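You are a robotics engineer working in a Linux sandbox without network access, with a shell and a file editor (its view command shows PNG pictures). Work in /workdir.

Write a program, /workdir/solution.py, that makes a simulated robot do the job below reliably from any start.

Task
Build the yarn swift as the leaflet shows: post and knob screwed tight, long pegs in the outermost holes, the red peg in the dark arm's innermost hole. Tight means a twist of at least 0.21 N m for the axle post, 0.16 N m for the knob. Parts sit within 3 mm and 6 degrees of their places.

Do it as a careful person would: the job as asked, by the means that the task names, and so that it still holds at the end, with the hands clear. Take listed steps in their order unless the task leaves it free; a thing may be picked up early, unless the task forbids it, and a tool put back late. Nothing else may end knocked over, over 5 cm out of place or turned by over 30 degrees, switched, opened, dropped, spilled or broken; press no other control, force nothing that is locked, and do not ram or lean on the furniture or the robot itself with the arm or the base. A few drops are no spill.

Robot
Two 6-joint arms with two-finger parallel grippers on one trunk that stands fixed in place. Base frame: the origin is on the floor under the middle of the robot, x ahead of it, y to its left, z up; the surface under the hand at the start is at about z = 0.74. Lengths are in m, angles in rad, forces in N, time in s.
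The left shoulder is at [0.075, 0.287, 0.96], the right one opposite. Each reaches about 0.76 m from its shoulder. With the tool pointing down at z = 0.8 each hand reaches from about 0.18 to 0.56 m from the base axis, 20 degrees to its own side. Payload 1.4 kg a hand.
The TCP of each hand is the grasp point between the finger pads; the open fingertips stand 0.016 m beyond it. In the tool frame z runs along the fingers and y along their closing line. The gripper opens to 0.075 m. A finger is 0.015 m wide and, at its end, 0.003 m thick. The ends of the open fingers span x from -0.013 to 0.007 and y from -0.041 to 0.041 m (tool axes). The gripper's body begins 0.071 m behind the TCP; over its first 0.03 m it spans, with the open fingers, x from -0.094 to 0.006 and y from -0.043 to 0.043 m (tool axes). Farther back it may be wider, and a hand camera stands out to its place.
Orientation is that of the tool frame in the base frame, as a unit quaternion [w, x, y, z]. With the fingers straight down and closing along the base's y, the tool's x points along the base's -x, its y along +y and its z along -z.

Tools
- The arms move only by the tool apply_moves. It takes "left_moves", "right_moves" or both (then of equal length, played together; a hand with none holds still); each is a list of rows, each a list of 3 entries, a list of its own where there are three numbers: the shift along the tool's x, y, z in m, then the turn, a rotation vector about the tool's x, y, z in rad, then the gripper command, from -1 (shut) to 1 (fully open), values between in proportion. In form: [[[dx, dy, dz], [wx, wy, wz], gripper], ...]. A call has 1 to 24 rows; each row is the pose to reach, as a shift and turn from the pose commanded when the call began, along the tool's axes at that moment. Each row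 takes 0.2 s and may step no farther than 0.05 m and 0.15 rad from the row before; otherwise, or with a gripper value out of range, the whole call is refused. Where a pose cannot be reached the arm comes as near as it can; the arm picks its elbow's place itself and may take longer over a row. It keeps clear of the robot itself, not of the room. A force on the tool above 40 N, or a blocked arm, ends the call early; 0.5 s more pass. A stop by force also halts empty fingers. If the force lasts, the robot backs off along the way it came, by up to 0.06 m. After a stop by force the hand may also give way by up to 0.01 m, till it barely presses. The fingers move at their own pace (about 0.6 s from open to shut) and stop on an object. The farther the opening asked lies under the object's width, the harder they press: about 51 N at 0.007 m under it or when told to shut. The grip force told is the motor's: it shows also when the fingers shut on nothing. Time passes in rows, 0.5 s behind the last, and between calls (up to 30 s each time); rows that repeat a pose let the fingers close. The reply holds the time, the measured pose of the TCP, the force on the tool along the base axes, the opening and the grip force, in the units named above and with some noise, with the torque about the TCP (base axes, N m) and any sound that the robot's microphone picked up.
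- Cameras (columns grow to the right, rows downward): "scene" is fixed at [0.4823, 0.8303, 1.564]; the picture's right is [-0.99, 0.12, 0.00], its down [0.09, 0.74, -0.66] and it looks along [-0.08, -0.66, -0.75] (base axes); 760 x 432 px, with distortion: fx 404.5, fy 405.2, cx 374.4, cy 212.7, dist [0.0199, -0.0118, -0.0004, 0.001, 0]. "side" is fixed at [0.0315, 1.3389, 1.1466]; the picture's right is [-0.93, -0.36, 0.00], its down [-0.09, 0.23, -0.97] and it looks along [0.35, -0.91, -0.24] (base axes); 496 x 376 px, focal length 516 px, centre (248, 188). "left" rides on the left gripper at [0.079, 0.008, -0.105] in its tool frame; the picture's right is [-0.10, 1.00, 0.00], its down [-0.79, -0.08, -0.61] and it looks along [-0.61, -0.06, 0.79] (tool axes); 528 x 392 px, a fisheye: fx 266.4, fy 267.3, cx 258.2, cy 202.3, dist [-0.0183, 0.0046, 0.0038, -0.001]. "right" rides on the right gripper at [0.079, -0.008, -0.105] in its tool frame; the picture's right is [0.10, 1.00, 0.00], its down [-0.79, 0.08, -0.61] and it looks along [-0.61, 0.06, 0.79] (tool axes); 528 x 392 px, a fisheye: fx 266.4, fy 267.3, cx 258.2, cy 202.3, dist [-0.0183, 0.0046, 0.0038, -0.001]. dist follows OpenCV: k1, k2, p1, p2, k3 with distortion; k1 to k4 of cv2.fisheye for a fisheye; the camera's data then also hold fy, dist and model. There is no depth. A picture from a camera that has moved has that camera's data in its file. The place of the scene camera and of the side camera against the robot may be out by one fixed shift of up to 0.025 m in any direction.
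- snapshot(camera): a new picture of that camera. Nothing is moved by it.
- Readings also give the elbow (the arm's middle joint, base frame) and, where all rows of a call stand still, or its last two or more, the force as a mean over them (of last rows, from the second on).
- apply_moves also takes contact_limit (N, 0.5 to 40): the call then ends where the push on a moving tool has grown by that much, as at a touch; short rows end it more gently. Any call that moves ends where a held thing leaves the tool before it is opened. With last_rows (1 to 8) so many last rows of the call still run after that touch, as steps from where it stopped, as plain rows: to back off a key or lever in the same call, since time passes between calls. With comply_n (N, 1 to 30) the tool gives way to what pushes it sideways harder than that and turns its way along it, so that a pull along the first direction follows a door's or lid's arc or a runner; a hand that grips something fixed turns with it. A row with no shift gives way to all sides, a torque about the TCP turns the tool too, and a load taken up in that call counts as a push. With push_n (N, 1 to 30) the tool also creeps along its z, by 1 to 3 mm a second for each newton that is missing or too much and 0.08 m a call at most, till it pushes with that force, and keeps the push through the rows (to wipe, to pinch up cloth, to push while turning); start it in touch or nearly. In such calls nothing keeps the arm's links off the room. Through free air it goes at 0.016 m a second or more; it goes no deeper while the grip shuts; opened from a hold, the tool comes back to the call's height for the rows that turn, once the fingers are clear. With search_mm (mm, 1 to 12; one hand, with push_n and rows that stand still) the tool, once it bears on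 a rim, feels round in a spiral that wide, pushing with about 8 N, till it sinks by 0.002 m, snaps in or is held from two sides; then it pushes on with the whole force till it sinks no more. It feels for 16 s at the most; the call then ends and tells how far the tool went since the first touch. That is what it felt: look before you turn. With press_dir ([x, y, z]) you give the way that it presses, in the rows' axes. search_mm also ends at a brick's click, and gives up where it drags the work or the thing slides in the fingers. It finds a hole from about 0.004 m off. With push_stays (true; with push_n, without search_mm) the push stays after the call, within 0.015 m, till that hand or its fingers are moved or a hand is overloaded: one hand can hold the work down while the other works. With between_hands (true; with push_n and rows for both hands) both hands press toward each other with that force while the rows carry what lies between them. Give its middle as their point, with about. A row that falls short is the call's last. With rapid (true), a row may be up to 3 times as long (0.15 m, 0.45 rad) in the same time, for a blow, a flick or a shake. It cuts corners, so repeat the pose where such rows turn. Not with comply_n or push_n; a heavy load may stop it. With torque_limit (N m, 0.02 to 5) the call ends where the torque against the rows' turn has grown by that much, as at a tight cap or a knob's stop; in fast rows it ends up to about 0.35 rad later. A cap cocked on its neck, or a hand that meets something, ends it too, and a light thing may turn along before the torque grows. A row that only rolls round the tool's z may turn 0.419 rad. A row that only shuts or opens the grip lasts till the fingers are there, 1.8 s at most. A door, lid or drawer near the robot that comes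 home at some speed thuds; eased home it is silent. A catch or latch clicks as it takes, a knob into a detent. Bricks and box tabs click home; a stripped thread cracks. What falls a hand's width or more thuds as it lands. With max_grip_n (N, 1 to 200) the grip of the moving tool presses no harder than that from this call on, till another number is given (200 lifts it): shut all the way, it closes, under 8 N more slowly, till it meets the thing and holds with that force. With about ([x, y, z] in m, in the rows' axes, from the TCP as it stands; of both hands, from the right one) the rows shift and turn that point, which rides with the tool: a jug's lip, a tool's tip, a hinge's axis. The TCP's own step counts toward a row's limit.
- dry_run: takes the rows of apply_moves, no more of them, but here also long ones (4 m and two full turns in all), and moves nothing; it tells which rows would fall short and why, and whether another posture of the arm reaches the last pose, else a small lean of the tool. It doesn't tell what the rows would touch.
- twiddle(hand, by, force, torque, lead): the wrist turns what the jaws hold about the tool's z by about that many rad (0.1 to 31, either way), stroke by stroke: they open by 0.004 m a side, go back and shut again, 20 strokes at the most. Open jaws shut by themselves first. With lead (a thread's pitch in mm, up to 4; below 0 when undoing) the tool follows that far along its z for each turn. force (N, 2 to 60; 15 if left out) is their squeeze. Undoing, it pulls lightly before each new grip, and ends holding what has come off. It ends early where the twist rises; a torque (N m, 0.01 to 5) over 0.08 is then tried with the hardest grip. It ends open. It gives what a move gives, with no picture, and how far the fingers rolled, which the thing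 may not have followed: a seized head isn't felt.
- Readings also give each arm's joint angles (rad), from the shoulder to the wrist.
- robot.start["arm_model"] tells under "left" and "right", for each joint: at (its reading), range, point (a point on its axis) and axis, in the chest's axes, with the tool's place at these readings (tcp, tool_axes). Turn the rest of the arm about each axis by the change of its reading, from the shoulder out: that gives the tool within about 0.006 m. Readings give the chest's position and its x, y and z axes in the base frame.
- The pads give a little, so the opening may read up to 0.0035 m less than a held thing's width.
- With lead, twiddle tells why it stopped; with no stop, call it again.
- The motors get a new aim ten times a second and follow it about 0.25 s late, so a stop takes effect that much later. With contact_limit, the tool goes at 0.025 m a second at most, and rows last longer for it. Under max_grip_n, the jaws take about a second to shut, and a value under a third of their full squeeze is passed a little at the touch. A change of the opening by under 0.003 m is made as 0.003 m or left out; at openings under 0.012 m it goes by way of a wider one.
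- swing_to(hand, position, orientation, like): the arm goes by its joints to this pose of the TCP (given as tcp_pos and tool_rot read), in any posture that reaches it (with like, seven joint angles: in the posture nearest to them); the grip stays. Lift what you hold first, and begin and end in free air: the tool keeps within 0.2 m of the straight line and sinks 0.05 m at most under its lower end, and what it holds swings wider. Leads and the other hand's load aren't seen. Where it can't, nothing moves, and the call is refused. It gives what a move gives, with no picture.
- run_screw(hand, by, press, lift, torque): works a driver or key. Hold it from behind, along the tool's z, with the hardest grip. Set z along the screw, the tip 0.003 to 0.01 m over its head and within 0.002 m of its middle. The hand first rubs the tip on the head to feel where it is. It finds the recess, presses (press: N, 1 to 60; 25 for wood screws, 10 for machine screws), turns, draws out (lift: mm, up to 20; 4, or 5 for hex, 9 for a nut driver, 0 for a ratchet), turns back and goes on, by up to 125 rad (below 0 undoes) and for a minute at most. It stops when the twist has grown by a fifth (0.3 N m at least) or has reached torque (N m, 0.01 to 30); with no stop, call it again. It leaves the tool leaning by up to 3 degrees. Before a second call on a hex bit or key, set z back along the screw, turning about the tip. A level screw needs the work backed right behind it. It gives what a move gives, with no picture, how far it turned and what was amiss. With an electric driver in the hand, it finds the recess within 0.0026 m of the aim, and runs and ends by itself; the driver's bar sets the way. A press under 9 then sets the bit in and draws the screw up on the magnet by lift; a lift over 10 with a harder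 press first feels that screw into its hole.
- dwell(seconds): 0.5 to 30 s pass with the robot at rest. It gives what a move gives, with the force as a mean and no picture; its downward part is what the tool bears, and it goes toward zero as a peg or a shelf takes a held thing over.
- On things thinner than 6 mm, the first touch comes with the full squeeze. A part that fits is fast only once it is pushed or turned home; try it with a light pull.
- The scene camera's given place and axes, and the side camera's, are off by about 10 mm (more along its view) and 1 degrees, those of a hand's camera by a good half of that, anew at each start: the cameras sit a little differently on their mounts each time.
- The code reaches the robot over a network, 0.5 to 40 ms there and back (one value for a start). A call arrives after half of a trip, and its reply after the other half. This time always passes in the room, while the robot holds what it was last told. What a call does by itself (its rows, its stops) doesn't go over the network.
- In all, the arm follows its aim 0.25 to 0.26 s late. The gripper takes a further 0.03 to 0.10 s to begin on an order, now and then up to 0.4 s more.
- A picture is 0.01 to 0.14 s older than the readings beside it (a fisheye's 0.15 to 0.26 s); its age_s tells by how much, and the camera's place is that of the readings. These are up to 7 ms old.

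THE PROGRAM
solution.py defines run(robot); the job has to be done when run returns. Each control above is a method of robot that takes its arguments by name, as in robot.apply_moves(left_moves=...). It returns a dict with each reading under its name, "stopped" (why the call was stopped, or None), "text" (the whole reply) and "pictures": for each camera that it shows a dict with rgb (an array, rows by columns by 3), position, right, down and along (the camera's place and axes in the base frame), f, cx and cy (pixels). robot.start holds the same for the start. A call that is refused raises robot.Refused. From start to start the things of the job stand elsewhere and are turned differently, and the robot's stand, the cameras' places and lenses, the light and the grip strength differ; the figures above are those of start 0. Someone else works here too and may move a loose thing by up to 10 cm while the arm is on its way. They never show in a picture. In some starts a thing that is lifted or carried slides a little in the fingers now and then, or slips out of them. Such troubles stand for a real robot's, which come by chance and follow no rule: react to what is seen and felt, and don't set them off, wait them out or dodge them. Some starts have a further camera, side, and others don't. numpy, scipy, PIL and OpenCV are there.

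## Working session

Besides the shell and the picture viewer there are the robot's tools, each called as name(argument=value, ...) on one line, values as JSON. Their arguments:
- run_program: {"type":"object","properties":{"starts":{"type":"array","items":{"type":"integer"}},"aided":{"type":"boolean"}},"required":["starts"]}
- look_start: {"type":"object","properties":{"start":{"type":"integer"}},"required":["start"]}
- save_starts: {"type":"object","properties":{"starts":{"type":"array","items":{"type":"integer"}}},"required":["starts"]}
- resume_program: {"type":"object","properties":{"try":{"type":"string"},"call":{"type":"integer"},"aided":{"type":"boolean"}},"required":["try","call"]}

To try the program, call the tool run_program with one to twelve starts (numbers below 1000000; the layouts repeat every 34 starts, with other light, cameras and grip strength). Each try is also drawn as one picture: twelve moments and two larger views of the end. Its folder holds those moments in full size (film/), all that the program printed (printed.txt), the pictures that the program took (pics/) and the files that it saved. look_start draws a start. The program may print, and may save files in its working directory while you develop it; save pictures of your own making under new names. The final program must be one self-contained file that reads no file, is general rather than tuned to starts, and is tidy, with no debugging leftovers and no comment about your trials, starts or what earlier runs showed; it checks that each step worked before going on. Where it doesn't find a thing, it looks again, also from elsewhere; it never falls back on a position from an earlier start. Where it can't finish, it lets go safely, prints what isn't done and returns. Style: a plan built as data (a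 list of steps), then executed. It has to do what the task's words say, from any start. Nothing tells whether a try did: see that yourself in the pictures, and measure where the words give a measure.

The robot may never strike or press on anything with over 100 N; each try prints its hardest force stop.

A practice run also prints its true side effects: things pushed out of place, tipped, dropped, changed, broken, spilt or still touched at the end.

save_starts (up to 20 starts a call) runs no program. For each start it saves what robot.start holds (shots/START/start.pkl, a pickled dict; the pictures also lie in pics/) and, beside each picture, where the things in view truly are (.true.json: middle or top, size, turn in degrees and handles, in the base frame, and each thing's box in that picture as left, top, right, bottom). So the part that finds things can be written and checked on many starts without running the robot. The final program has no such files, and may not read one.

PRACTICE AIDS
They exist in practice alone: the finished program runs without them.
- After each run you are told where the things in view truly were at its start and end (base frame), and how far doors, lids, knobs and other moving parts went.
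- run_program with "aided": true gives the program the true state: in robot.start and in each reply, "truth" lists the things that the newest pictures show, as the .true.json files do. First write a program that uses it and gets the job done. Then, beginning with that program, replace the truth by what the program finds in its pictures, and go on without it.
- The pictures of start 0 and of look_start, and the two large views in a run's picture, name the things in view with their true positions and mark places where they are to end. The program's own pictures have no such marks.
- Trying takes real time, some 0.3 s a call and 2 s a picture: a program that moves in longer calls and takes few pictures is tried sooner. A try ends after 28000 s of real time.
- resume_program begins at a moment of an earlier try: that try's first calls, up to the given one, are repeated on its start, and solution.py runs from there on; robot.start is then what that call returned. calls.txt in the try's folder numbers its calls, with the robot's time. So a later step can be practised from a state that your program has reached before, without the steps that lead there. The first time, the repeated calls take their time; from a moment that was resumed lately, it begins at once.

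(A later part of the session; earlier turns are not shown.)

```bash
cd /workdir; cat src/i_eyes.py src/j_grasps.py
```

```text
# ---------------------------------------------------------------- looking

# Poses at which the hands rest and from which they look over the table: x, y, heading and tilt.
RESTS = {"left": (0.25, 0.46, 0.7, 0), "right": (0.26, -0.3, 0, 0)}
LOOKOUTS = {
    "left": [(0.27, 0.3, 0, 0), (0.3, 0.12, -1.6, 0), (0.42, 0.1, -0.55, 0.4), (0.46, 0.3, 0, 0.6),
             (0.42, 0.5, 0.5, 0.4), (0.3, 0.46, 1.5, 0), (0.4, 0.34, -1, 0.25)],
    "right": [(0.27, -0.28, 0, 0), (0.3, -0.12, 1.6, 0), (0.42, -0.1, 0.55, 0.4), (0.46, -0.26, 0, 0.6),
              (0.36, -0.22, -0.9, 0.2)],
}


def lookout(x, y, yaw, tilt):
    return frame((x, y, 1.0), tool_axes(yaw, tilt))


class Eyes(Rig):
    """Finds the parts and keeps track of them."""

    def __init__(self, robot):
        super().__init__(robot)
        self.sought = []
        for arm in self.arms:
            arm.table_tone = table_tone(robot.start["pictures"][arm.name])

    def rest(self, arm):
        pose = lookout(*RESTS[arm.name])
        if norm(offset(arm.pose, pose)) > 0.2 or norm(arm.pose[:3, 3] - pose[:3, 3]) > 0.03:
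            self.go(arm, pose)

    def space(self, *without):
        """For planning: what is in the way of a hand while the other one rests."""
        postures = [(arm, arm.joints_for(lookout(*RESTS[arm.name]))[0]) for arm in self.arms]
        return Space(self.room, self.obstacles(*without), postures)

    def missing(self):
        return [part for part in self.parts.values() if part.root.state is None]

    def family(self, bearer):
        return [part for part in self.world.known() if part.rides_on(bearer)]

    def find_beneath(self, views, part):
        """Looks for a part in the seat over which it was last seen."""
        for seat in [SEATS[part.name]] if part.name in SEATS else PEG_SEATS if part.name in IN_HOLDER else ():
            parent = self.parts[seat.parent]
            if parent.root.state is not None and part.last_seen[2, 3] > TABLE + 0.004:
                last = inv(parent.pose @ seat.local) @ part.last_seen
                if norm(last[:2, 3]) < 0.012:
                    local = seat.local @ frame(axes=spins(2, heading(last)))
                    return find_in_seat(self.world, views, part, parent, local, np.linspace(0, seat.depth, 7))
        return False

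    def find_missing(self, views):
        for part in self.parts.values():
            if part.state is None and (part.name not in IN_HOLDER or self.parts["holder"].state is not None):
                found = self.find_beneath(views, part) or find(self.world, self.room, views, part)
                if not found and len(views) > 2 and part.last_seen[2, 3] > TABLE + 0.004:
                    find_fallen(self.world, views, part)
        self.take(self.reply)

    def survey(self):
        """Takes pictures from all lookouts and makes sense of them."""
        views = []
        for arm in self.arms[::-1]:
            self.rest(arm)
        for arm in self.arms:
            for pose in LOOKOUTS[arm.name]:
                self.go(arm, lookout(*pose))
                views.append(view := self.picture(arm))
                self.world.fit(view, [arm])
                view.mask_robot()
            self.rest(arm)
        self.take_in(views)

    def take_in(self, views):
        """Calibrates both arms, in ever other orders until the pictures agree; maps the table; finds all parts."""
        world, unknown = self.world, self.world.remember()
        by_arm = [[view for view in views if view.arm is arm] for arm in self.arms]
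        for attempt in range(12):
            calibrate(world, self.room, sum(by_arm, []))
            self.refit(views)
            by_arm.sort(key=lambda own: -agreement(world, own))
            bars_missed = sum(not part.shape.round for part in self.missing())
            self.note("agreement", [round(agreement(world, own), 2) for own in by_arm], bars_missed)
            if agreement(world, by_arm[1]) - 0.05 * bars_missed > 0.8 - 0.005 * attempt:
                break
            world.recall(unknown)
            for own in by_arm:
                world.random.shuffle(own)
        else:
            raise Trouble("the pictures don't agree")
        for view in views:
            world.revisit(view)
            self.room.add(view)
        self.room.map_edges(world.known())
        for part in self.parts.values():
            world.forget(part)
        for _ in range(2):
            self.find_missing(views)
            self.refit(views)
        self.room.map_edges(world.known())

    def look_from_afar(self, spot):
        """Yields pictures from all lookouts, those near a spot first; never twice from one place."""
        stations = [(arm, lookout(*pose)) for arm in self.arms for pose in LOOKOUTS[arm.name]]
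        stations.sort(key=lambda station: norm(apply(station[1], (-0.18, 0, 0.24)) - spot))
        for arm, pose in stations:
            with suppress(Trouble):
                self.rest(self.world.other(arm))
                self.go(arm, nudge(pose, self.world.random.uniform(-1, 1, 6) * spread((20, 30, 0), (0, 0, 8))))
                yield self.look(arm)

    def locate(self, *needed):
        """Looks for the parts that are needed or have newly gone missing."""
        def wanted():
            return [part for part in self.missing() if part in needed or part not in self.sought]

        views = []
        for view in self.look_from_afar(wanted()[0].root.last_seen[:3, 3]) if wanted() else ():
            views.append(view)
            self.find_missing(views)
            if not wanted():
                break
        self.sought = self.missing()
        for part in wanted():
            raise Trouble(f"the {part.name} isn't to be seen")

    def refit(self, views):
        for view in views:
            self.world.revisit(view)
            self.world.fit(view, self.world.known())
        self.take(self.reply)

    def verdict(self, view, part):
        """Whether a picture shows a part where it is thought to be; None if it can't tell."""
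        share, length = self.world.support(view, [part]).get(part, (0, 0))
        table, in_view = coverage(view, part, BLUE)
        if length < (14 if part.shape.round else 45):
            return None
        if share < 0.35 or table > 0.3 and in_view > 0.3 and share < 0.6:
            return False
        return True if share > 0.5 else None

    def look(self, arm):
        """Corrects the belief by a new picture, and finds again what has moved."""
        world, view, held = self.world, self.picture(arm), self.world.held_by(arm)
        if held:
            if not self.grips(arm, held):
                raise Trouble(f"the {held.name} has slipped out")
            world.loosen(held, CREEP)
        parts, before = [part for part in world.known() if part.root.parent in (None, arm)], world.remember()
        world.fit(view, parts)
        doubted = [part.mover for part in parts
                   if (part is part.mover or not part.shape.round) and self.verdict(view, part) is False]
        astray = [part for part in parts if part in doubted]
        if astray:
            world.recall(before)
            world.fit(view, [part for part in parts if part.mover not in astray])
        for mover in astray:
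            if mover.root.state is not None:
                self.follow_up(view, mover)
        if held:
            held.in_doubt = held in astray and self.verdict(view, held) is False
        return view

    def follow_up(self, view, mover):
        """Tries poses near by for a part that doesn't show as expected; forgets it if it is gone."""
        world, parts = self.world, [part for part in self.world.known() if part.mover is mover]
        believed, bare = world.remember(), coverage(view, mover, BLUE)[0] > 0.3

        def edges():
            return sum(evidence(world, view, part) for part in parts)

        def colours():
            return sum(colour_at(view, part.shape.colour, apply(part.pose, part.shape.balls[:, :3])).sum()
                       for part in parts)

        def fit_from(local, doubt):
            mover.state = local
            world.loosen(mover, doubt)
            world.fit(view, parts)

        if mover is not mover.root:
            starts, doubt = [best_move(world, mover, frame(axes=spins(2, DEG * outward(3, 20))), colours)], ROTOR_BUMPED
        elif mover.parent:
            down = -mover.parent.pose[2, :3] * [1, 0, 1]
            starts, doubt = shifted(mover.local, np.outer(np.arange(5) * 0.007, down)), SLIP
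        else:
            starts, doubt = [mover.local], NUDGED
        outcomes = [(edges() + 4, believed)]
        world.fit(view, parts)
        outcomes.append((edges() + 4, world.remember()))
        for start in starts:
            world.recall(believed)
            fit_from(start, doubt)
            if mover is mover.root and not mover.shape.round:
                fit_from(best_move(world, mover, frame(np.outer(outward(1.5 * MM, 20), X)), edges), JOSTLED)
            outcomes.append((edges(), world.remember()))
        world.recall(best := max(outcomes, key=by_score)[1])
        if mover.parent is None and not (verdict := self.verdict(view, mover)):
            world.recall(believed)
            world.forget(mover)
            if verdict is False and mover.shape.round:
                find(world, self.room, [view], mover)
            elif not bare:
                world.recall(best)


# ---------------------------------------------------------------- choosing hands, grasps and regrasps

HOVER = 0.04
# Poses of a part that are all as good, how far above them it has to come in, the largest angle
# between the fingers and the part's axis that will do, and by how much the margins are eased.
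Place = namedtuple("Place", "poses rise steepest leeway", defaults=(HOVER, PI, 0.0))
LEEWAY = 3 * MM
Hop = namedtuple("Hop", "arm grasp source target")
# A part is dragged by a pinch or by the shut fingertips; touch is the tool's frame in the part's.
Pull = namedtuple("Pull", "arm part touch shift pinched")
HOP_COST = 2.0
FINGERTIP = MM * np.array([1, 0, 13.5])
PAD = MM * np.array([(x, 0, z) for z in range(-24, 17) for x in range(int(0.9 * z) - 18, 8)])


def pinch(tilt, x, low, high):
    """A grasp at x whose fingertips come down to low, with the pads centred on what lies below high."""
    axes = tool_axes(0, tilt)
    pad = PAD @ axes.T
    height = low - pad[:, 2].min()
    return frame((x - pad[pad[:, 2] + height < high, 0].mean(), 0, height), axes)


def grasps_for(shape):
    """Tool frames in the part's frame, and how much each is liked."""
    tilts = DEG * np.array([-30, -15, 0, 15, 30, 40, 46])
    if not shape.round:
        places = [x for x in (0, 0.035, -0.035, 0.06, -0.06, 0.085, -0.085, 0.11, -0.11)
                  if abs(x) < shape.length / 3]
        found = [(pinch(tilt, x, 3 * MM, shape.height), -10 * abs(x) - tilt ** 2) for x in places for tilt in tilts]
    elif shape.height < shape.width:
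        found = [(pinch(tilt, 0, 1.5 * MM, shape.height), -tilt ** 2) for tilt in tilts]
    else:
        height = shape.body[1] - min(0.018, 0.4 * (shape.body[1] - shape.body[0]))
        found = [(frame(height * Z, tool_axes(0, tilt)) @ frame(-depth * Z), -0.5 * tilt ** 2 - 100 * depth)
                 for tilt in DEG * np.arange(-120, 121, 15)
                 for depth in ((6 * MM,) if shape.width > 0.02 else (3 * MM, 11 * MM))]
    if shape is POST:
        found += [(frame(height * Z, tool_axes(0, tilt)) @ frame(MM * np.array([-3, 0, -12])), -3 - 0.2 * tilt ** 2)
                  for height, tilts in ((0.066, (-45, -75, -90, -105, -120)), (0.088, (-39, -40, -42, -45, -60, -90)))
                  for tilt in DEG * np.array(tilts)]
    frames, merits = map(np.array, zip(*found))
    return frames, merits - merits.max()


GRASPS = {shape: grasps_for(shape) for shape in SHAPES.values()}


def opening_for(shape):
    return shape.width + 0.02


def rise_over(shape, pose):
    return 0.06 if shape.height > shape.width and lean(pose) < PI / 4 else HOVER


def stance_of(part):
    return part.shape.stances[-1 if lean(part.pose) > PI / 4 else 0]


def as_it_lies(shape, pose, leeway=0.0):
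    return Place(equivalents(shape, pose), rise_over(shape, pose), leeway=leeway)


def equivalents(shape, pose):
    """The poses in which a part looks the same from outside."""
    if not shape.round:
        return np.array([pose, pose @ HALF_TURN])
    if lean(pose) < PI / 4:
        return pose @ frame(axes=spins(2, np.arange(24) * PI / 12))
    level = math.atan2(pose[2, 1], pose[2, 0])
    return pose @ frame(axes=spins(2, np.array([level, level + PI])))


def ease(arm, tools, rise, leeway=0.0):
    """How easily an arm reaches tool frames from above; minus infinity where it doesn't."""
    spare = np.minimum(*(freedom(*arm.joints_for(shifted(tools, height * Z))) for height in (0, rise)))
    return np.where(spare > 0.04 * (1 - leeway / LEEWAY), 3 * np.minimum(spare, 0.3) - 0.9, -np.inf)


def rate(space, arm, shape, place, grasps):
    """Scores, by pose and grasp, for holding a part at a place."""
    tools, leeway = place.poses[:, None] @ grasps, place.leeway
    scores = np.where(-grasps[:, 2, 2] >= math.cos(place.steepest), ease(arm, tools, place.rise, leeway), -np.inf)
    lifted = balls_at(shape, shifted(place.poses[0], place.rise * Z))
    if (distance_to(lifted[:, :3], SHELF) - lifted[:, 3]).min() < 0.008 - leeway:
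        scores[:] = -np.inf
    for height in (0, place.rise / 2, place.rise):
        fit = np.isfinite(scores)
        if fit.any():
            joints = arm.joints_for(shifted(tools[fit], height * Z))[0]
            clearance = space.clearance(arm, joints, opening_for(shape), grazing=0.015)
            scores[fit] += np.where(clearance > 2 * MM - leeway, 30 * np.minimum(clearance - 0.012, 0), -np.inf)
    return scores


def balls_at(shape, poses):
    centres = apply(poses, shape.balls[:, :3])
    return np.concatenate([centres, 0 * centres[..., :1] + shape.balls[:, 3:]], -1)


def from_shoulder(points, side):
    return norm(points[..., :2] - [0.06, 0.3 * side])


def awkwardness(part):
    """How far a part lies from where the hands work well."""
    centres = apply(part.pose, part.shape.balls[:, :3])
    far = min(from_shoulder(centres.mean(0), side) for side in SIDES.values())
    return max(0, far - 0.45) + 2 * max(0, 0.22 - centres[:, 0].min())


def catches(part):
    """Where shut fingertips catch a part (behind it, in a disc's hole) and the way they pull there (zero: any)."""
    shape, pose = part.shape, part.pose
    if not shape.round:
        points, across = apply(pose, np.outer(outward(0.2 * shape.length, 2), X)), pose[:3, 1]
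    elif lean(pose) > PI / 4:
        points, across = apply(pose, [np.mean(shape.body) * Z]), np.cross(Z, pose[:3, 2])
    else:
        return [(apply(pose, shape.height * Z), 0 * Z)] * (shape.height < shape.width)
    return [((point - way * (shape.width / 2 + 0.02)) * [1, 1, 0] + (TABLE + 0.005) * Z, way)
            for point in points for way in (across, -across)]


def pinches(part):
    """Tool frames that grip a part well enough to slide it, and how much each is liked."""
    grasps, merits = GRASPS[part.shape]
    poses = equivalents(part.shape, part.pose)
    tools, merits = (poses[:, None] @ grasps).reshape(-1, 4, 4), np.tile(merits / 4, len(poses))
    if not part.shape.round or lean(part.pose) < PI / 4:
        return tools, merits
    # What lies free to roll swings into line with fingers that close on it askew.
    skews = outward(17 * DEG, 2)
    return (np.array([turned(tool, apply(tool, 0.005 * Z), skew * Z) for skew in skews for tool in tools]),
            np.concatenate([merits - 2 * abs(skew) for skew in skews]))


def touches(arm, point):
    """Tool frames that set the shut fingertips on a point, and how much each is liked."""
    out = point - [0.06, 0.3 * arm.side, 0]
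    tilts, rolls = np.reshape(np.meshgrid(DEG * np.array([-30, -15, 0, 20, 30, 36, 42, 50, 56, 62, 68]), outward(PI / 4, 2)), (2, -1))
    axes = tool_axes(math.atan2(out[1], out[0]), tilts, rolls)
    return frame(point + 3 * MM * Z - axes @ FINGERTIP, axes), -tilts ** 2 - 0.1 * np.abs(rolls)


def dragged(part, point, shift, stages=4):
    """The poses through which a part goes when it is dragged by a point, or else pinched."""
    if point is None:
        return shifted(part.pose, np.outer(np.arange(stages) + 1, shift / stages))
    poses, step, balls = [part.pose], shift / stages, part.shape.balls
    middle = np.average(balls[:, :3], 0, balls[:, 3] ** 3)
    extent = np.average(norm(balls[:, :3] - middle) + balls[:, 3], 0, balls[:, 3] ** 3)
    for stage in range(stages):
        lever = (point + stage * step - apply(poses[-1], middle)) * [1, 1, 0]
        turn = np.cross(lever, step) / (extent ** 2 + lever @ lever)
        poses.append(shifted(turned(poses[-1], point + stage * step, turn), step))
    return np.array(poses[1:])


def gap_between(poses, shape, other):
    """Distance from a shape at some poses to a part."""
    centres = apply(inv(other.pose) @ poses, shape.balls[:, :3])
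    return (distance_to(centres, other.shape.bounds) - shape.balls[:, 3]).min(-1)


def free_poses(space, shape):
    """Poses in which a part can be set down on the table, clear of everything."""
    spots = GRID[56:124:7, 80:314:8].reshape(-1, 3)
    found = []
    for stance in shape.steady:
        yaws = np.arange(0, 2 * PI if shape.round else PI, PI / 8 if stance.length else 7)
        poses = (frame(spots[:, None], spins(2, yaws)) @ stance.pose).reshape(-1, 4, 4)
        balls = balls_at(shape, poses)
        on_table = space.room.read(space.room.inland, balls).min(1) > 0.02
        found.append(poses[on_table][space.around(balls[on_table]).min(1) > 0.02])
    return np.concatenate(found)


def rate_all(space, arms, shape, place):
    """Scores for all grasps of the first arm and then of the second."""
    grasps, merits = GRASPS[shape]
    return np.concatenate([rate(space, arm, shape, place, grasps).max(0) + merits / 2 for arm in arms])


def plan_hop(space, later, arms, part, source, goal, spots, direct):
    """The first pick and place of the best chain of at most three that brings a part to its goal.

    The source lies in space, all other places in the later one. spots() lists places for a
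    regrasp; they are rated by reach alone until a chain leads through them.
    """
    shape, places = part.shape, [source, goal]
    grasps, merits = GRASPS[shape]

    def rated(place):
        return rate_all(space if place is source else later, arms, shape, place)

    scores = np.array([rated(place) for place in places])
    if not np.isfinite(scores).any(1).all():
        return None
    chain = [0, 1]
    if not direct or (scores[0] + scores[1]).max() < -HOP_COST:
        places += spots()
        rough = [np.concatenate([ease(arm, place.poses[::1 + len(place.poses) // 8, None] @ grasps, place.rise).max(0)
                                 + merits / 2 for arm in arms]) for place in places[2:]]
        scores, checked = np.vstack([scores] + rough), {0, 1}
        while (chain := best_chain(scores, direct)) and not checked.issuperset(chain):
            for index in set(chain) - checked:
                scores[index] = rated(places[index])
                checked.add(index)
    if not chain:
        return None
    which, grasp = divmod((scores[0] + scores[chain[1]]).argmax(), len(grasps))
    arm = arms[which]
    start = source.poses[rate(space, arm, shape, source, grasps[[grasp]]).argmax()]
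    if shape.round:
        # Its spin doesn't show, so it may be taken to be the one that suits the grasp.
        part.state = part.state @ inv(part.pose) @ start
    return Hop(arm, inv(part.pose) @ start @ grasps[grasp], source, places[chain[1]])


def best_chain(scores, direct):
    """Indices of places from the start (0) to the goal (1); scores are by place and grasp."""
    first, last = (scores + scores[0]).max(1), (scores + scores[1]).max(1)
    first[:2] = last[:2] = -np.inf
    via = (first + last).argmax()
    chains = [((scores[0] + scores[1]).max(), [0, 1]), (first[via] + last[via] - HOP_COST, [0, via, 1])]
    arrive, leave = scores + first[:, None], scores + last[:, None]
    grasp = (arrive.max(0) + leave.max(0)).argmax()
    chains.append((arrive[:, grasp].max() + leave[:, grasp].max() - 2 * HOP_COST,
                   [0, arrive[:, grasp].argmax(), leave[:, grasp].argmax(), 1]))
    score, chain = max(chains[not direct:], key=by_score)
    return chain if np.isfinite(score) else None
```

```bash
cd /workdir; cat src/k_site.py src/l_hands.py src/z_plan.py
```

```text
# ---------------------------------------------------------------- the swift, and where to build it

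QUARTER_TURN = spins(2, PI / 2)
# The arms are put on askew, so that their edges can be told from those of the base and foot.
ASKEW = 20 * DEG
# A part's pose in the part that bears it, and how far above that the two first meet.
Seat = namedtuple("Seat", "parent local depth")
SEATS = {
    "foot": Seat("base", frame(axes=QUARTER_TURN), 0.024),
    "post": Seat("base", frame(0.024 * Z), 0.012),
    "washer 1": Seat("post", frame(0.045 * Z), 0.0495),
    "dark arm": Seat("post", frame(0.053 * Z, spins(2, ASKEW)), 0.0415),
    "light arm": Seat("dark arm", frame(axes=QUARTER_TURN), 0.0315),
    "washer 2": Seat("post", frame(0.073 * Z), 0.0215),
    "knob": Seat("post", frame(0.082 * Z), 0.0125),
}
OUTER_SEATS = [Seat(arm, frame((x, 0, 0.003)), 0.017)
               for arm in ("dark arm", "light arm") for x in (OUTER_HOLE, -OUTER_HOLE)]
INNER_SEATS = [Seat("dark arm", frame((x, 0, 0.003)), 0.017) for x in (INNER_HOLE, -INNER_HOLE)]
PEG_SEATS = OUTER_SEATS + INNER_SEATS + [Seat("holder", slot, 0.017) for slot in IN_HOLDER.values()]
ROTOR_RADIUS = 0.211


def in_swift(name):
    """A part's pose in the base's frame when the swift is built."""
    return frame() if name == "base" else in_swift(SEATS[name].parent) @ SEATS[name].local


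def bars_before(name):
    """The long parts that are in place by the time a part is put in."""
    order = ["base", *SEATS, name]
    return [other for other in order[:order.index(name)] if not SHAPES[other].round]


def hinders(name, poses, sites):
    """How far a loose part lies from where the parts that go in before it will be."""
    shape, gap = SHAPES[name], np.inf
    for other in bars_before(name):
        local = apply(inv(sites @ in_swift(other)) @ poses, shape.balls[:, :3])
        column = SHAPES[other].bounds + [0, 0, 0, 0, 0, 1, 0]
        room_for_hand = 0.025 if shape.round and other.endswith("arm") else 0
        gap = np.minimum(gap, (distance_to(local, column) - shape.balls[:, 3]).min(-1) - room_for_hand)
    return gap


def choose_site(world, room):
    """A pose for the base where the rotor can turn, both hands can work and little is in the way."""
    base, holder = world.parts["base"], world.parts["holder"]
    sites = frame(GRID[77:98:2, 164:250:3].reshape(-1, 1, 3), spins(2, np.arange(12) * PI / 12))
    sites = np.concatenate([base.pose[None], sites.reshape(-1, 4, 4)])
    hubs, pegs = sites[:, :3, 3], apply(holder.pose, [slot[:3, 3] for slot in IN_HOLDER.values()])
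    space = Space(room, [part for part in world.known() if part.root is holder])
    feet, rotor = (np.concatenate([balls_at(SHAPES[name], sites @ in_swift(name)) for name in names], 1)
                   for names in (("base", "foot"), ("dark arm", "light arm")))
    free_radius = np.min([hubs[:, 0] - SHELF[0] - SHELF[3], room.around(hubs + 0.077 * Z),
                          norm(hubs[:, None, :2] - pegs[:, :2]).min(1) - 0.008], 0)

    def excess(values, limit, scale):
        return (np.maximum(0, values - limit) / scale) ** 2

    cost = 0.8 * (np.arange(len(sites)) > 0)
    cost += excess(ROTOR_RADIUS + 0.024, free_radius, 0.005)
    cost += excess(0.045, np.minimum(space.around(rotor).min(1), space.around(feet).min(1)), 0.014)
    cost += excess(0.02, room.read(room.inland, feet).min(1), 0.006)
    cost += excess(from_shoulder(hubs, 1), 0.37, 0.02) + excess(from_shoulder(hubs, -1), 0.58, 0.04)
    for part in world.known():
        if part.name in SEATS:
            gap = hinders(part.name, part.pose, sites)
            cost += np.clip((0.025 - gap) / 0.01, 0, 1) * (0.8 if part.shape.round else 1.5)
    return sites[cost.argmin()]


# ---------------------------------------------------------------- picking and placing

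# What the pads leave open of a gripped part's pose, in the tool's axes.
BETWEEN_PADS = spread((np.inf, 0.3, np.inf), (0.3, np.inf, 0.3))


def firmly_held(part):
    """Whether a held part shows where it is thought to be and hasn't slid far. A peg has length to spare."""
    slid = norm((inv(part.local) - part.grasp)[:3, 3])
    return not part.in_doubt and (slid < 0.008 or part.name in IN_HOLDER)


class Hands(Eyes):
    """Takes parts up and sets them down."""

    def reach_for(self, arm, part, grasp, rise):
        """Brings the open fingers down around a part, looking on the way."""
        spots, descent = part.shape.balls[:, :3], Descent(self, arm)
        planned = apply(part.pose, spots)

        def tool(height):
            if part.root.state is None or norm(apply(part.pose, spots) - planned).max() > 0.012:
                raise Trouble(f"the {part.name} has moved")
            return shifted(part.pose @ grasp, height * Z)

        self.rest(self.world.other(arm))
        part.grasp, self.openings[arm] = grasp, opening_for(part.shape)
        self.go(arm, tool(rise))
        self.look(arm)
        descent.through_air(tool(0.02))
        self.look(arm)
        descent.through_air(tool(0.005))
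        descent.to(tool(0), pace=0.001)

    def close_on(self, arm, part):
        self.shut_hand(arm)
        if not self.grips(arm, part):
            self.world.forget(part)
            raise Trouble(f"the fingers missed the {part.name}")

    def grip(self, part, hop):
        world, arm = self.world, hop.arm
        self.reach_for(arm, part, hop.grasp, hop.source.rise)
        self.close_on(arm, part)
        world.attach(part, arm)
        world.loosen(part, spread((1, 3, 1), (2, 1, 2)))
        world.pin(part, inv(hop.grasp), BETWEEN_PADS)

    def pick(self, part, hop):
        self.grip(part, hop)
        self.slide(hop.arm, shifted(self.aimed(hop.arm), hop.source.rise * Z), pace=0.006)
        self.look(hop.arm)

    def let_go(self, arm, part, parent, rise):
        """Opens the fingers and lifts them off."""
        self.world.attach(part, parent)
        self.open_hand(arm)
        self.lift(arm, rise)

    def ratings(self, arm, part, place):
        """Scores for the poses of a place, with the part held as it is."""
        return rate(self.space(), arm, part.shape, place._replace(leeway=LEEWAY), inv(part.local)[None])[:, 0]

    def best_pose(self, arm, part, place):
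        scores = self.ratings(arm, part, place)
        if not np.isfinite(scores).any():
            raise Trouble(f"the {part.name} can't be brought there as it is held")
        return place.poses[scores.argmax()]

    def put_down(self, arm, part, place):
        pose, descent = self.best_pose(arm, part, place), Descent(self, arm)
        self.rest(self.world.other(arm))
        self.go(arm, shifted(pose, place.rise * Z) @ inv(part.local))
        self.look(arm)
        descent.through_air(shifted(pose, 0.012 * Z) @ inv(part.local))
        descent.to(shifted(pose, -0.004 * Z) @ inv(part.local))
        self.let_go(arm, part, None, rise_over(part.shape, pose))
        self.world.loosen(part, spread(2, 3))
        lay(self.world, part, stance_of(part))
        self.look(arm)

    def access(self, part, space=None, leeway=0.0):
        """The score of the best grasp on a part where it lies."""
        place = as_it_lies(part.shape, part.pose, leeway)
        return rate_all(space or self.space(part), self.arms, part.shape, place).max()

    def best_pull(self, root, point, shift):
        """The best way to drag a part by a point, or else by a pinch; None if there is none."""
        crowded, free = self.space(root), self.space(*self.family(root))
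        gap, options = opening_for(root.shape) if point is None else 0, []
        for arm in self.arms:
            tools, scores = pinches(root) if point is None else touches(arm, point)
            for space, share in ((crowded, 0), (free, 0.5), (free, 1)):
                moved = shifted(tools, share * shift)
                scores = scores + ease(arm, moved, HOVER) / 2
                if (fit := np.isfinite(scores)).any():
                    clearance = space.clearance(arm, arm.joints_for(moved[fit])[0], gap, grazing=0.015)
                    scores[fit] += np.where(clearance > MM, 80 * np.minimum(clearance, 0.01), -np.inf)
            options.append((scores.max(), Pull(arm, root, inv(root.pose) @ tools[scores.argmax()], shift, point is None)))
        score, pull = max(options, key=by_score)
        return pull if np.isfinite(score) else None

    def plan_pull(self, root, part, length):
        """A way to drag a part, or another one, so that the part is easier to get at."""
        free = self.space(*self.family(root))

        def worth(pose):
            with self.world.supposing(root, pose):
                return max(self.access(part), -4) - 20 * awkwardness(part)

        def room_left(poses):
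            balls = balls_at(root.shape, poses)
            return min(free.around(balls).min(), self.room.read(self.room.inland, balls.mean(-2)).min() - 0.025)

        enough, now, options = min(0.008, room_left(root.pose) - MM), worth(root.pose), []
        shifts = np.concatenate([size * spins(2, np.arange(12) * PI / 6)[..., 0] for size in (length / 2, length)])
        for point, way in [(None, 0 * Z)] + catches(root):
            for shift in shifts[unit(shifts) @ way >= 0.8 * norm(way)]:
                poses = dragged(root, point, shift)
                if room_left(poses) > enough and (value := worth(poses[-1])) > now + 0.2:
                    options.append((value + 2 * (point is None) - 5 * norm(shift), point, shift))
        options.sort(key=lambda option: -option[0])
        return next(filter(None, (self.best_pull(root, point, shift) for _, point, shift in options)), None)

    def drag(self, pull):
        """Slides a part along the table, and looks where it has got to."""
        arm, root, descent = pull.arm, pull.part, Descent(self, pull.arm)
        self.note("drag", root.name, arm.name, pull.touch[:3, 3], lean(root.pose @ pull.touch), pull.shift, pull.pinched)
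        self.rest(self.world.other(arm))
        self.openings[arm] = opening_for(root.shape) if pull.pinched else 0.004
        self.go(arm, shifted(root.pose @ pull.touch, HOVER * Z))
        self.look(arm)
        if root.state is None:
            raise Trouble(f"the {root.name} has moved")
        tool = root.pose @ pull.touch
        descent.through_air(shifted(tool, 0.02 * Z))
        tool, force = nudge(tool, -descent.lag), 0 if pull.pinched else 7 if root.shape.round and lean(root.pose) < PI / 4 else 1
        if not pull.pinched:
            self.shut_hand(arm)
        self.slide(arm, tool, arm.bearing_down(tool, force), pace=0.003)
        self.shut_hand(arm)
        self.note("down", offset(root.pose @ pull.touch, arm.pose), self.reading(arm, "contact_force"), arm.gap)
        self.trace(arm, arm.bearing_down(shifted(tool, strung(0 * Z, pull.shift, 0.004)[1:]), force))
        self.note("dragged", offset(root.pose @ pull.touch, arm.pose), self.reading(arm, "contact_force"))
        self.open_hand(arm)
        self.lift(arm, HOVER, pace=0.006)
        if pull.pinched and lean(root.pose) < PI / 4:
            root.state = shifted(root.pose, pull.shift)
            self.world.loosen(root, NUDGED)
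            self.look(arm)
        else:
            self.world.forget(root)
        self.locate(root)
        self.note("now", root.pose[:3, 3] - root.last_seen[:3, 3])

    def recover(self):
        """After a trouble: opens the hands that carry nothing and raises both."""
        for arm in self.arms:
            part = self.world.held_by(arm)
            if part and not self.grips(arm, part):
                self.world.forget(part)
            with suppress(Trouble):
                self.resync(arm)
                if not self.world.held_by(arm):
                    self.open_hand(arm)
                if arm.pose[2, 3] < 0.97:
                    heights = np.arange(14) * 0.005
                    spare = freedom(*arm.joints_for(shifted(arm.pose, np.outer(heights, Z))))
                    self.lift(arm, heights[spare >= min(0, spare[0])].max(), pace=0.006)
                    self.find_missing([self.look(arm)])


# ---------------------------------------------------------------- the job

Step = namedtuple("Step", "text action arguments")
# The twists lie well above those asked for, since the joints' friction is read with them.
PLAN = [
    Step("look over the table", "survey", ()),
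    Step("choose where to build", "lay_out", ()),
    Step("bring all parts within reach", "gather", ()),
    Step("set out the base", "set_out", ("base",)),
    Step("cross the foot over the base", "fit", ("foot",)),
    Step("screw the axle post tight", "screw", ("post", 0.36)),
    Step("put the first washer on", "fit", ("washer 1",)),
    Step("put the dark arm on", "fit", ("dark arm",)),
    Step("cross the light arm over it", "fit", ("light arm",)),
    Step("put the second washer on", "fit", ("washer 2",)),
    Step("screw the knob tight", "screw", ("knob", 0.31)),
    *[Step(f"press {name} into an outermost hole", "plug", (name, "outermost")) for name in LONG_PEGS],
    Step("find the dark arm's innermost hole", "find_inner_hole", ()),
    Step("press the red peg into it", "plug", ("red peg", "innermost")),
    Step("turn the arms in line with the base", "square_rotor", ()),
    Step("take the hands clear", "withdraw", ()),
]
ATTEMPTS = 8


def carry_out(builder, step):
    """Tries a step until it succeeds. Whatever goes wrong, the hands are first brought to safety."""
    for attempt in range(ATTEMPTS):
        try:
            getattr(builder, step.action)(*step.arguments)
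            return True
        except Exception as trouble:
            print(f"{step.text}: {trouble}")
        with suppress(Exception):
            builder.recover()
            if attempt % 3 == 1:
                builder.reconsider()
    return False


def run(robot):
    builder = Builder(robot)
    for number, step in enumerate(PLAN):
        if not carry_out(builder, step):
            carry_out(builder, PLAN[-1])
            print("Not done:", "; ".join(step.text for step in PLAN[number:-1]))
            return
    print("The swift is built.")
```

```bash
cd /workdir; cat src/m_fitting.py
```

```text
# ---------------------------------------------------------------- fitting parts into their seats

SEARCH = [np.zeros(3)] + [radius * MM * spins(2, 2.4 * k)[:, 0]
                          for k, radius in enumerate(np.linspace(0.6, 2.0, 10))]
# Height of the TCP over a screw's seat while it is turned.
SCREW_GRIP = {POST: 0.036, KNOB: 0.027}
# How far above its seat a screw stands before it is turned.
THREAD_LENGTH = 0.007
# The angle by which the rotor tips between its washers when one arm is pressed down.
ROTOR_PLAY = 3.3 * DEG
# How far the fingers may lean while they bring a part into its seat.
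STEEPEST = {POST: 10 * DEG, KNOB: 10 * DEG, WASHER: 22 * DEG, DARK_ARM: 36 * DEG, LIGHT_ARM: 36 * DEG}


def place_at(parts, part, seat):
    pose = parts[seat.parent].pose @ seat.local
    return Place(equivalents(part.shape, pose), seat.depth + 0.02, STEEPEST.get(part.shape, PI))


def seated(part, seat):
    """The pose in its seat that is nearest to a part's own."""
    turn = heading(inv(seat.local) @ part.local)
    turns_freely = part.shape.round or part.shape is DARK_ARM
    return seat.local @ frame(axes=spins(2, turn if turns_freely else turn - wrap(turn, PI)))


def sits(part, seat):
    if part.parent is None or part.parent.name != seat.parent:
        return False
    miss = offset(seated(part, seat), part.local)
    return norm(miss[:2]) < 3 * MM and miss[2] < 3 * MM and norm(miss[3:]) < 5 * DEG


class Fitting(Descent):
    """Brings a held part down into a seat; where it catches, it is lifted and tried a little aside."""

    def __init__(self, rig, arm, part, seat, pose):
        super().__init__(rig, arm)
        self.part, self.seat, self.parent = part, seat, rig.parts[seat.parent]
        self.local, self.tipped = inv(self.parent.pose) @ pose, frame()
        self.aside, self.tries = np.zeros(3), iter(SEARCH)

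    def home(self):
        if self.parent.root.state is None:
            raise Trouble(f"the {self.parent.name} has moved")
        return self.parent.pose @ self.tipped @ self.local

    def tool(self, height):
        return shifted(self.home(), self.aside + height * Z) @ inv(self.part.local)

    def height(self):
        return (self.part.pose - self.home())[2, 3]

    def bearing(self):
        return self.rig.reading(self.arm, "contact_force")[2]

    def height_under_load(self):
        return self.height() + self.arm.give_under(self.rig.reading(self.arm, "contact_force"))[2]

    def look(self):
        self.rig.look(self.arm)
        if not firmly_held(self.part):
            raise Trouble(f"the {self.part.name} has shifted in the fingers")

    def approach(self):
        self.rig.rest(self.rig.world.other(self.arm))
        self.rig.go(self.arm, self.tool(self.seat.depth + 0.025))
        self.look()
        self.through_air(self.tool(self.seat.depth + 0.014))
        self.through_air(self.tool(self.seat.depth + 0.009))
        self.look()
        self.through_air(self.tool(self.seat.depth + 0.003))

    def jostle(self, share):
        """Allows for what the touch may have done to the swift."""
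        self.rig.world.loosen(self.parent.root, share * JOSTLED)
        if self.parent.mover is not self.parent.root:
            self.rig.world.loosen(self.parent.mover, share * ROTOR_BUMPED)

    def try_aside(self, height):
        """Looks again, and comes down to just over a catch at the next place to be tried."""
        self.look()
        self.aside = next(self.tries, None)
        if self.aside is None or height > self.seat.depth + 0.009:
            self.rig.world.loosen(self.part, SLIP / 3)
            raise Trouble(f"the {self.part.name} doesn't go in")
        self.through_air(self.tool(height + 0.003))

    def lower(self, rest=0.0):
        """For a loose fit, in which the part comes to rest at some height."""
        self.approach()
        target, enough = np.inf, rest + min(0.004, (self.seat.depth - rest) / 2)
        while target > rest - 0.002 or self.height() > enough:
            target = max(self.height() - 0.011, rest - 0.005)
            self.to(self.tool(target), pace=0.0015)
            self.rig.note("lower", offset(self.home(), self.part.pose), self.aside)
            if (height := self.height()) > max(enough, target + 0.004):
                self.to(self.tool(height + 0.009), pace=0.004)
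                self.jostle(0.35)
                self.try_aside(height)
        self.jostle(0.7)

    def press(self, force):
        """Presses a peg for as long as it sinks. The rotor first tips as far as it can."""
        self.tipped = frame(axes=rot(ROTOR_PLAY * np.cross(Z, unit(self.local[:3, 3] * [1, 1, 0]))))
        before = np.inf
        while self.height() < before - 0.8 * MM and self.height_under_load() > -0.006:
            before = self.height()
            self.rig.slide(self.arm, self.arm.bearing_down(self.tool(before), force), pace=0.003)
            self.rig.note("press", force, offset(self.home(), self.part.pose), self.rig.reading(self.arm, "contact_force"), 1000 * self.height_under_load())

    def enter(self):
        """For a peg's tight fit: it is in when it bears low down, or when the rotor hangs on it."""
        self.approach()
        depth = self.seat.depth
        while True:
            self.to(self.tool(depth - 0.006), pace=0.0015)
            self.press(11)
            if self.height_under_load() > 0.008:
                self.press(17)
            if self.height_under_load() < 0.008 and self.bearing() > 5:
                return
            self.tipped = frame()
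            self.to(self.tool(depth + 0.009), pace=0.004)
            self.rig.note("up", self.bearing(), self.height())
            if self.bearing() < -2.5 and self.height() < depth + 0.004:
                return
            self.jostle(0.7)
            self.try_aside(depth)

    def press_home(self, force):
        """Presses a peg that stands in its hole, and lets the rotor come level again."""
        self.press(force)
        if self.height_under_load() > 0.0055:
            self.press(23)
        self.tipped, self.aside = frame(), np.zeros(3)
        self.rig.slide(self.arm, self.tool(0.002), pace=0.003)
        self.jostle(1)


class Fitter(Hands):
    """Screws, turns the rotor and checks seats."""

    def confirm(self, part, seat):
        """Checks by pictures that a part which was let go sits in its seat."""
        world, believed = self.world, self.world.remember()
        arm = min(self.arms, key=lambda arm: norm((arm.pose - part.pose)[:3, 3]))
        world.put(part, part.parent, seated(part, seat), spread(0.3, 0.7))
        view = self.look(arm)
        self.note("seat", part.name, offset(seated(part, seat), part.local), self.verdict(view, part), np.round(world.support(view, [part]).get(part, (0, 0)), 2))
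        if not (sits(part, seat) and self.verdict(view, part)):
            world.recall(believed)
            world.loosen(part, spread(2, 2))
            self.lift(arm, 0.015)
            view = self.look(arm)
            self.note("seat2", part.name, offset(seated(part, seat), part.local), self.verdict(view, part))
            if part.state is None or not sits(part, seat) or self.verdict(view, part) is False:
                raise Trouble(f"the {part.name} isn't in its seat")
        world.pin(part, seated(part, seat), spread(0.2, 0.2))
        if part.shape.round:
            part.state = seat.local

    def turning_range(self, arm, part, seat, grasp):
        """The pose from which a screw can be turned farthest clockwise, and that angle."""
        place = place_at(self.parts, part, seat)
        scores = rate(self.space(part), arm, part.shape, place, grasp[None])[:, 0]
        good = scores > scores.max() - 0.6
        runs = [np.argmin(np.r_[good[start::-1], good[:start:-1]]) for start in range(len(good))]
        if max(runs) < 4:
            raise Trouble("there is no room to turn the hand")
        return place.poses[np.argmax(runs)], (max(runs) - 1) * 2 * PI / len(good)

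    def stroke(self, arm, part, seat, span, wanted):
        """Turns a gripped screw clockwise by span, bearing down on it. Tells whether it got tight."""
        axis = apply(self.parts[seat.parent].pose, seat.local[:3, 3])
        yaw, height = heading(arm.pose), arm.pose[2, 3] - axis[2]

        def tool(angle, force):
            return arm.bearing_down(frame(axis + height * Z, tool_axes(yaw + PI - angle)), force)

        self.slide(arm, tool(0, 12), pace=0.004)
        free = self.trace(arm, tool(np.r_[np.arange(0.1, span, 0.1), span], 12), torque_limit=0.12)
        angle, twists = span / 2 + wrap(yaw - heading(arm.pose) - span / 2), [0, 0]
        self.note("stroke", angle, self.reading(arm, "moment"), self.reading(arm, "contact_force"), offset(tool(angle, 0), arm.pose), height)
        while not free and angle < span and len(twists) < 26 and np.mean(twists[-2:]) < wanted:
            angle += 0.03
            self.slide(arm, tool(angle, 24), pace=0.005)
            twists.append(self.reading(arm, "moment")[2])
        if not free:
            self.note("twists", np.round(twists, 2).tolist(), self.reading(arm, "contact_force"), offset(tool(angle, 0), arm.pose))
        self.slide(arm, frame(axis + (height + 0.002) * Z, tool_axes(heading(arm.pose) + PI)), pace=0.005)
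        return np.mean(twists[-2:]) >= wanted

    def screw_down(self, arm, part, seat, wanted):
        """Turns a screw that stands on its thread until it takes the twist wanted."""
        world, grasp = self.world, frame(SCREW_GRIP[part.shape] * Z, DOWN)
        start, span = self.turning_range(arm, part, seat, grasp)
        yaw = heading(start)

        def tool(angle):
            return frame(apply(part.parent.pose, seat.local[:3, 3]), spins(2, yaw - angle)) @ grasp

        def turned_by():
            return span / 2 + wrap(yaw - PI - heading(arm.pose) - span / 2)

        if arm not in self.shut:
            self.reach_for(arm, part, inv(part.pose) @ tool(0), HOVER)
            self.close_on(arm, part)
        for _ in range(25):
            tight = self.stroke(arm, part, seat, span - turned_by(), wanted)
            self.open_hand(arm)
            world.loosen(part.root, JOSTLED)
            world.loosen(part, spread((0, 0, 1), 0))
            if part.shape is KNOB:
                world.loosen(self.parts["dark arm"], ROTOR_BUMPED / 2)
            if tight:
                return
            self.trace(arm, tool(np.r_[np.arange(turned_by(), 0, -0.12), 0, 0]))
            self.look(arm)
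            if part.root.state is None:
                raise Trouble("the base has moved")
            self.slide(arm, tool(0))
            self.close_on(arm, part)
        raise Trouble(f"the {part.name} doesn't get tight")

    def rotor_angle(self):
        return heading(inv(self.parts["base"].pose) @ self.parts["dark arm"].pose)

    def rotor_turned(self, angle):
        """The dark arm's pose on the post if the rotor is turned on by an angle."""
        return frame(axes=spins(2, angle)) @ self.parts["dark arm"].local

    def supposing_turn(self, angle):
        return self.world.supposing(self.parts["dark arm"], self.rotor_turned(angle))

    def plan_sweep(self, angle):
        """The best hand, bar and grasp with which to lead the rotor through an angle."""
        options = []
        for bar in (self.parts["dark arm"], self.parts["light arm"]):
            grasps, merits = GRASPS[bar.shape]
            radii = np.abs(grasps[:, 0, 3])
            grasps, merits = grasps[radii > 0.05], (merits + 25 * radii)[radii > 0.05]
            for arm in self.arms:
                scores = 0
                for share in np.linspace(0, 1, 6):
                    with self.supposing_turn(share * angle):
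                        place = as_it_lies(bar.shape, bar.pose)
                        scores = np.minimum(scores, rate(self.space(), arm, bar.shape, place, grasps))
                way, index = np.unravel_index((scores + merits).argmax(), scores.shape)
                options.append((scores[way, index] + merits[index], arm, bar, (frame(), HALF_TURN)[way] @ grasps[index]))
        return max(options, key=by_score)

    def sweep(self, angle):
        """Leads the rotor round with the fingers astride one of its arms."""
        for angle in (angle, angle / 2):
            score, arm, bar, grasp = self.plan_sweep(angle)
            if np.isfinite(score):
                break
        else:
            raise Trouble("no hand can turn the rotor")
        self.note("sweep", angle / DEG, arm.name, bar.name, grasp[:3, 3], score)
        self.reach_for(arm, bar, grasp, HOVER)
        self.open_hand(arm, bar.shape.width + 0.004)
        hub, start = bar.pose[:3, 3], arm.pose
        angles = np.r_[strung([0], [angle + math.copysign(0.04, angle)], 0.05)[1:, 0], angle + math.copysign(0.04, angle)]
        aim = self.aimed(arm)
        self.trace(arm, [turned(aim, hub, step * Z) for step in angles])
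        bar.mover.state = self.rotor_turned(heading(arm.pose @ inv(start)))
        self.open_hand(arm, opening_for(bar.shape))
        self.lift(arm, HOVER)
        self.world.loosen(self.parts["dark arm"], ROTOR_BUMPED)
        self.world.loosen(bar.root, JOSTLED)
        self.look(arm)

    def turn_rotor(self, target, tolerance):
        """Turns the rotor until the dark arm stands at an angle to the base."""
        for _ in range(7):
            angle = wrap(target - self.rotor_angle())
            self.note("rotor", angle / DEG)
            if abs(angle) < tolerance:
                return
            self.sweep(angle / math.ceil(abs(angle) / (0.6 * PI)))
        raise Trouble("the rotor doesn't stay where it is turned")

    def note(self, *what):
        pass
```

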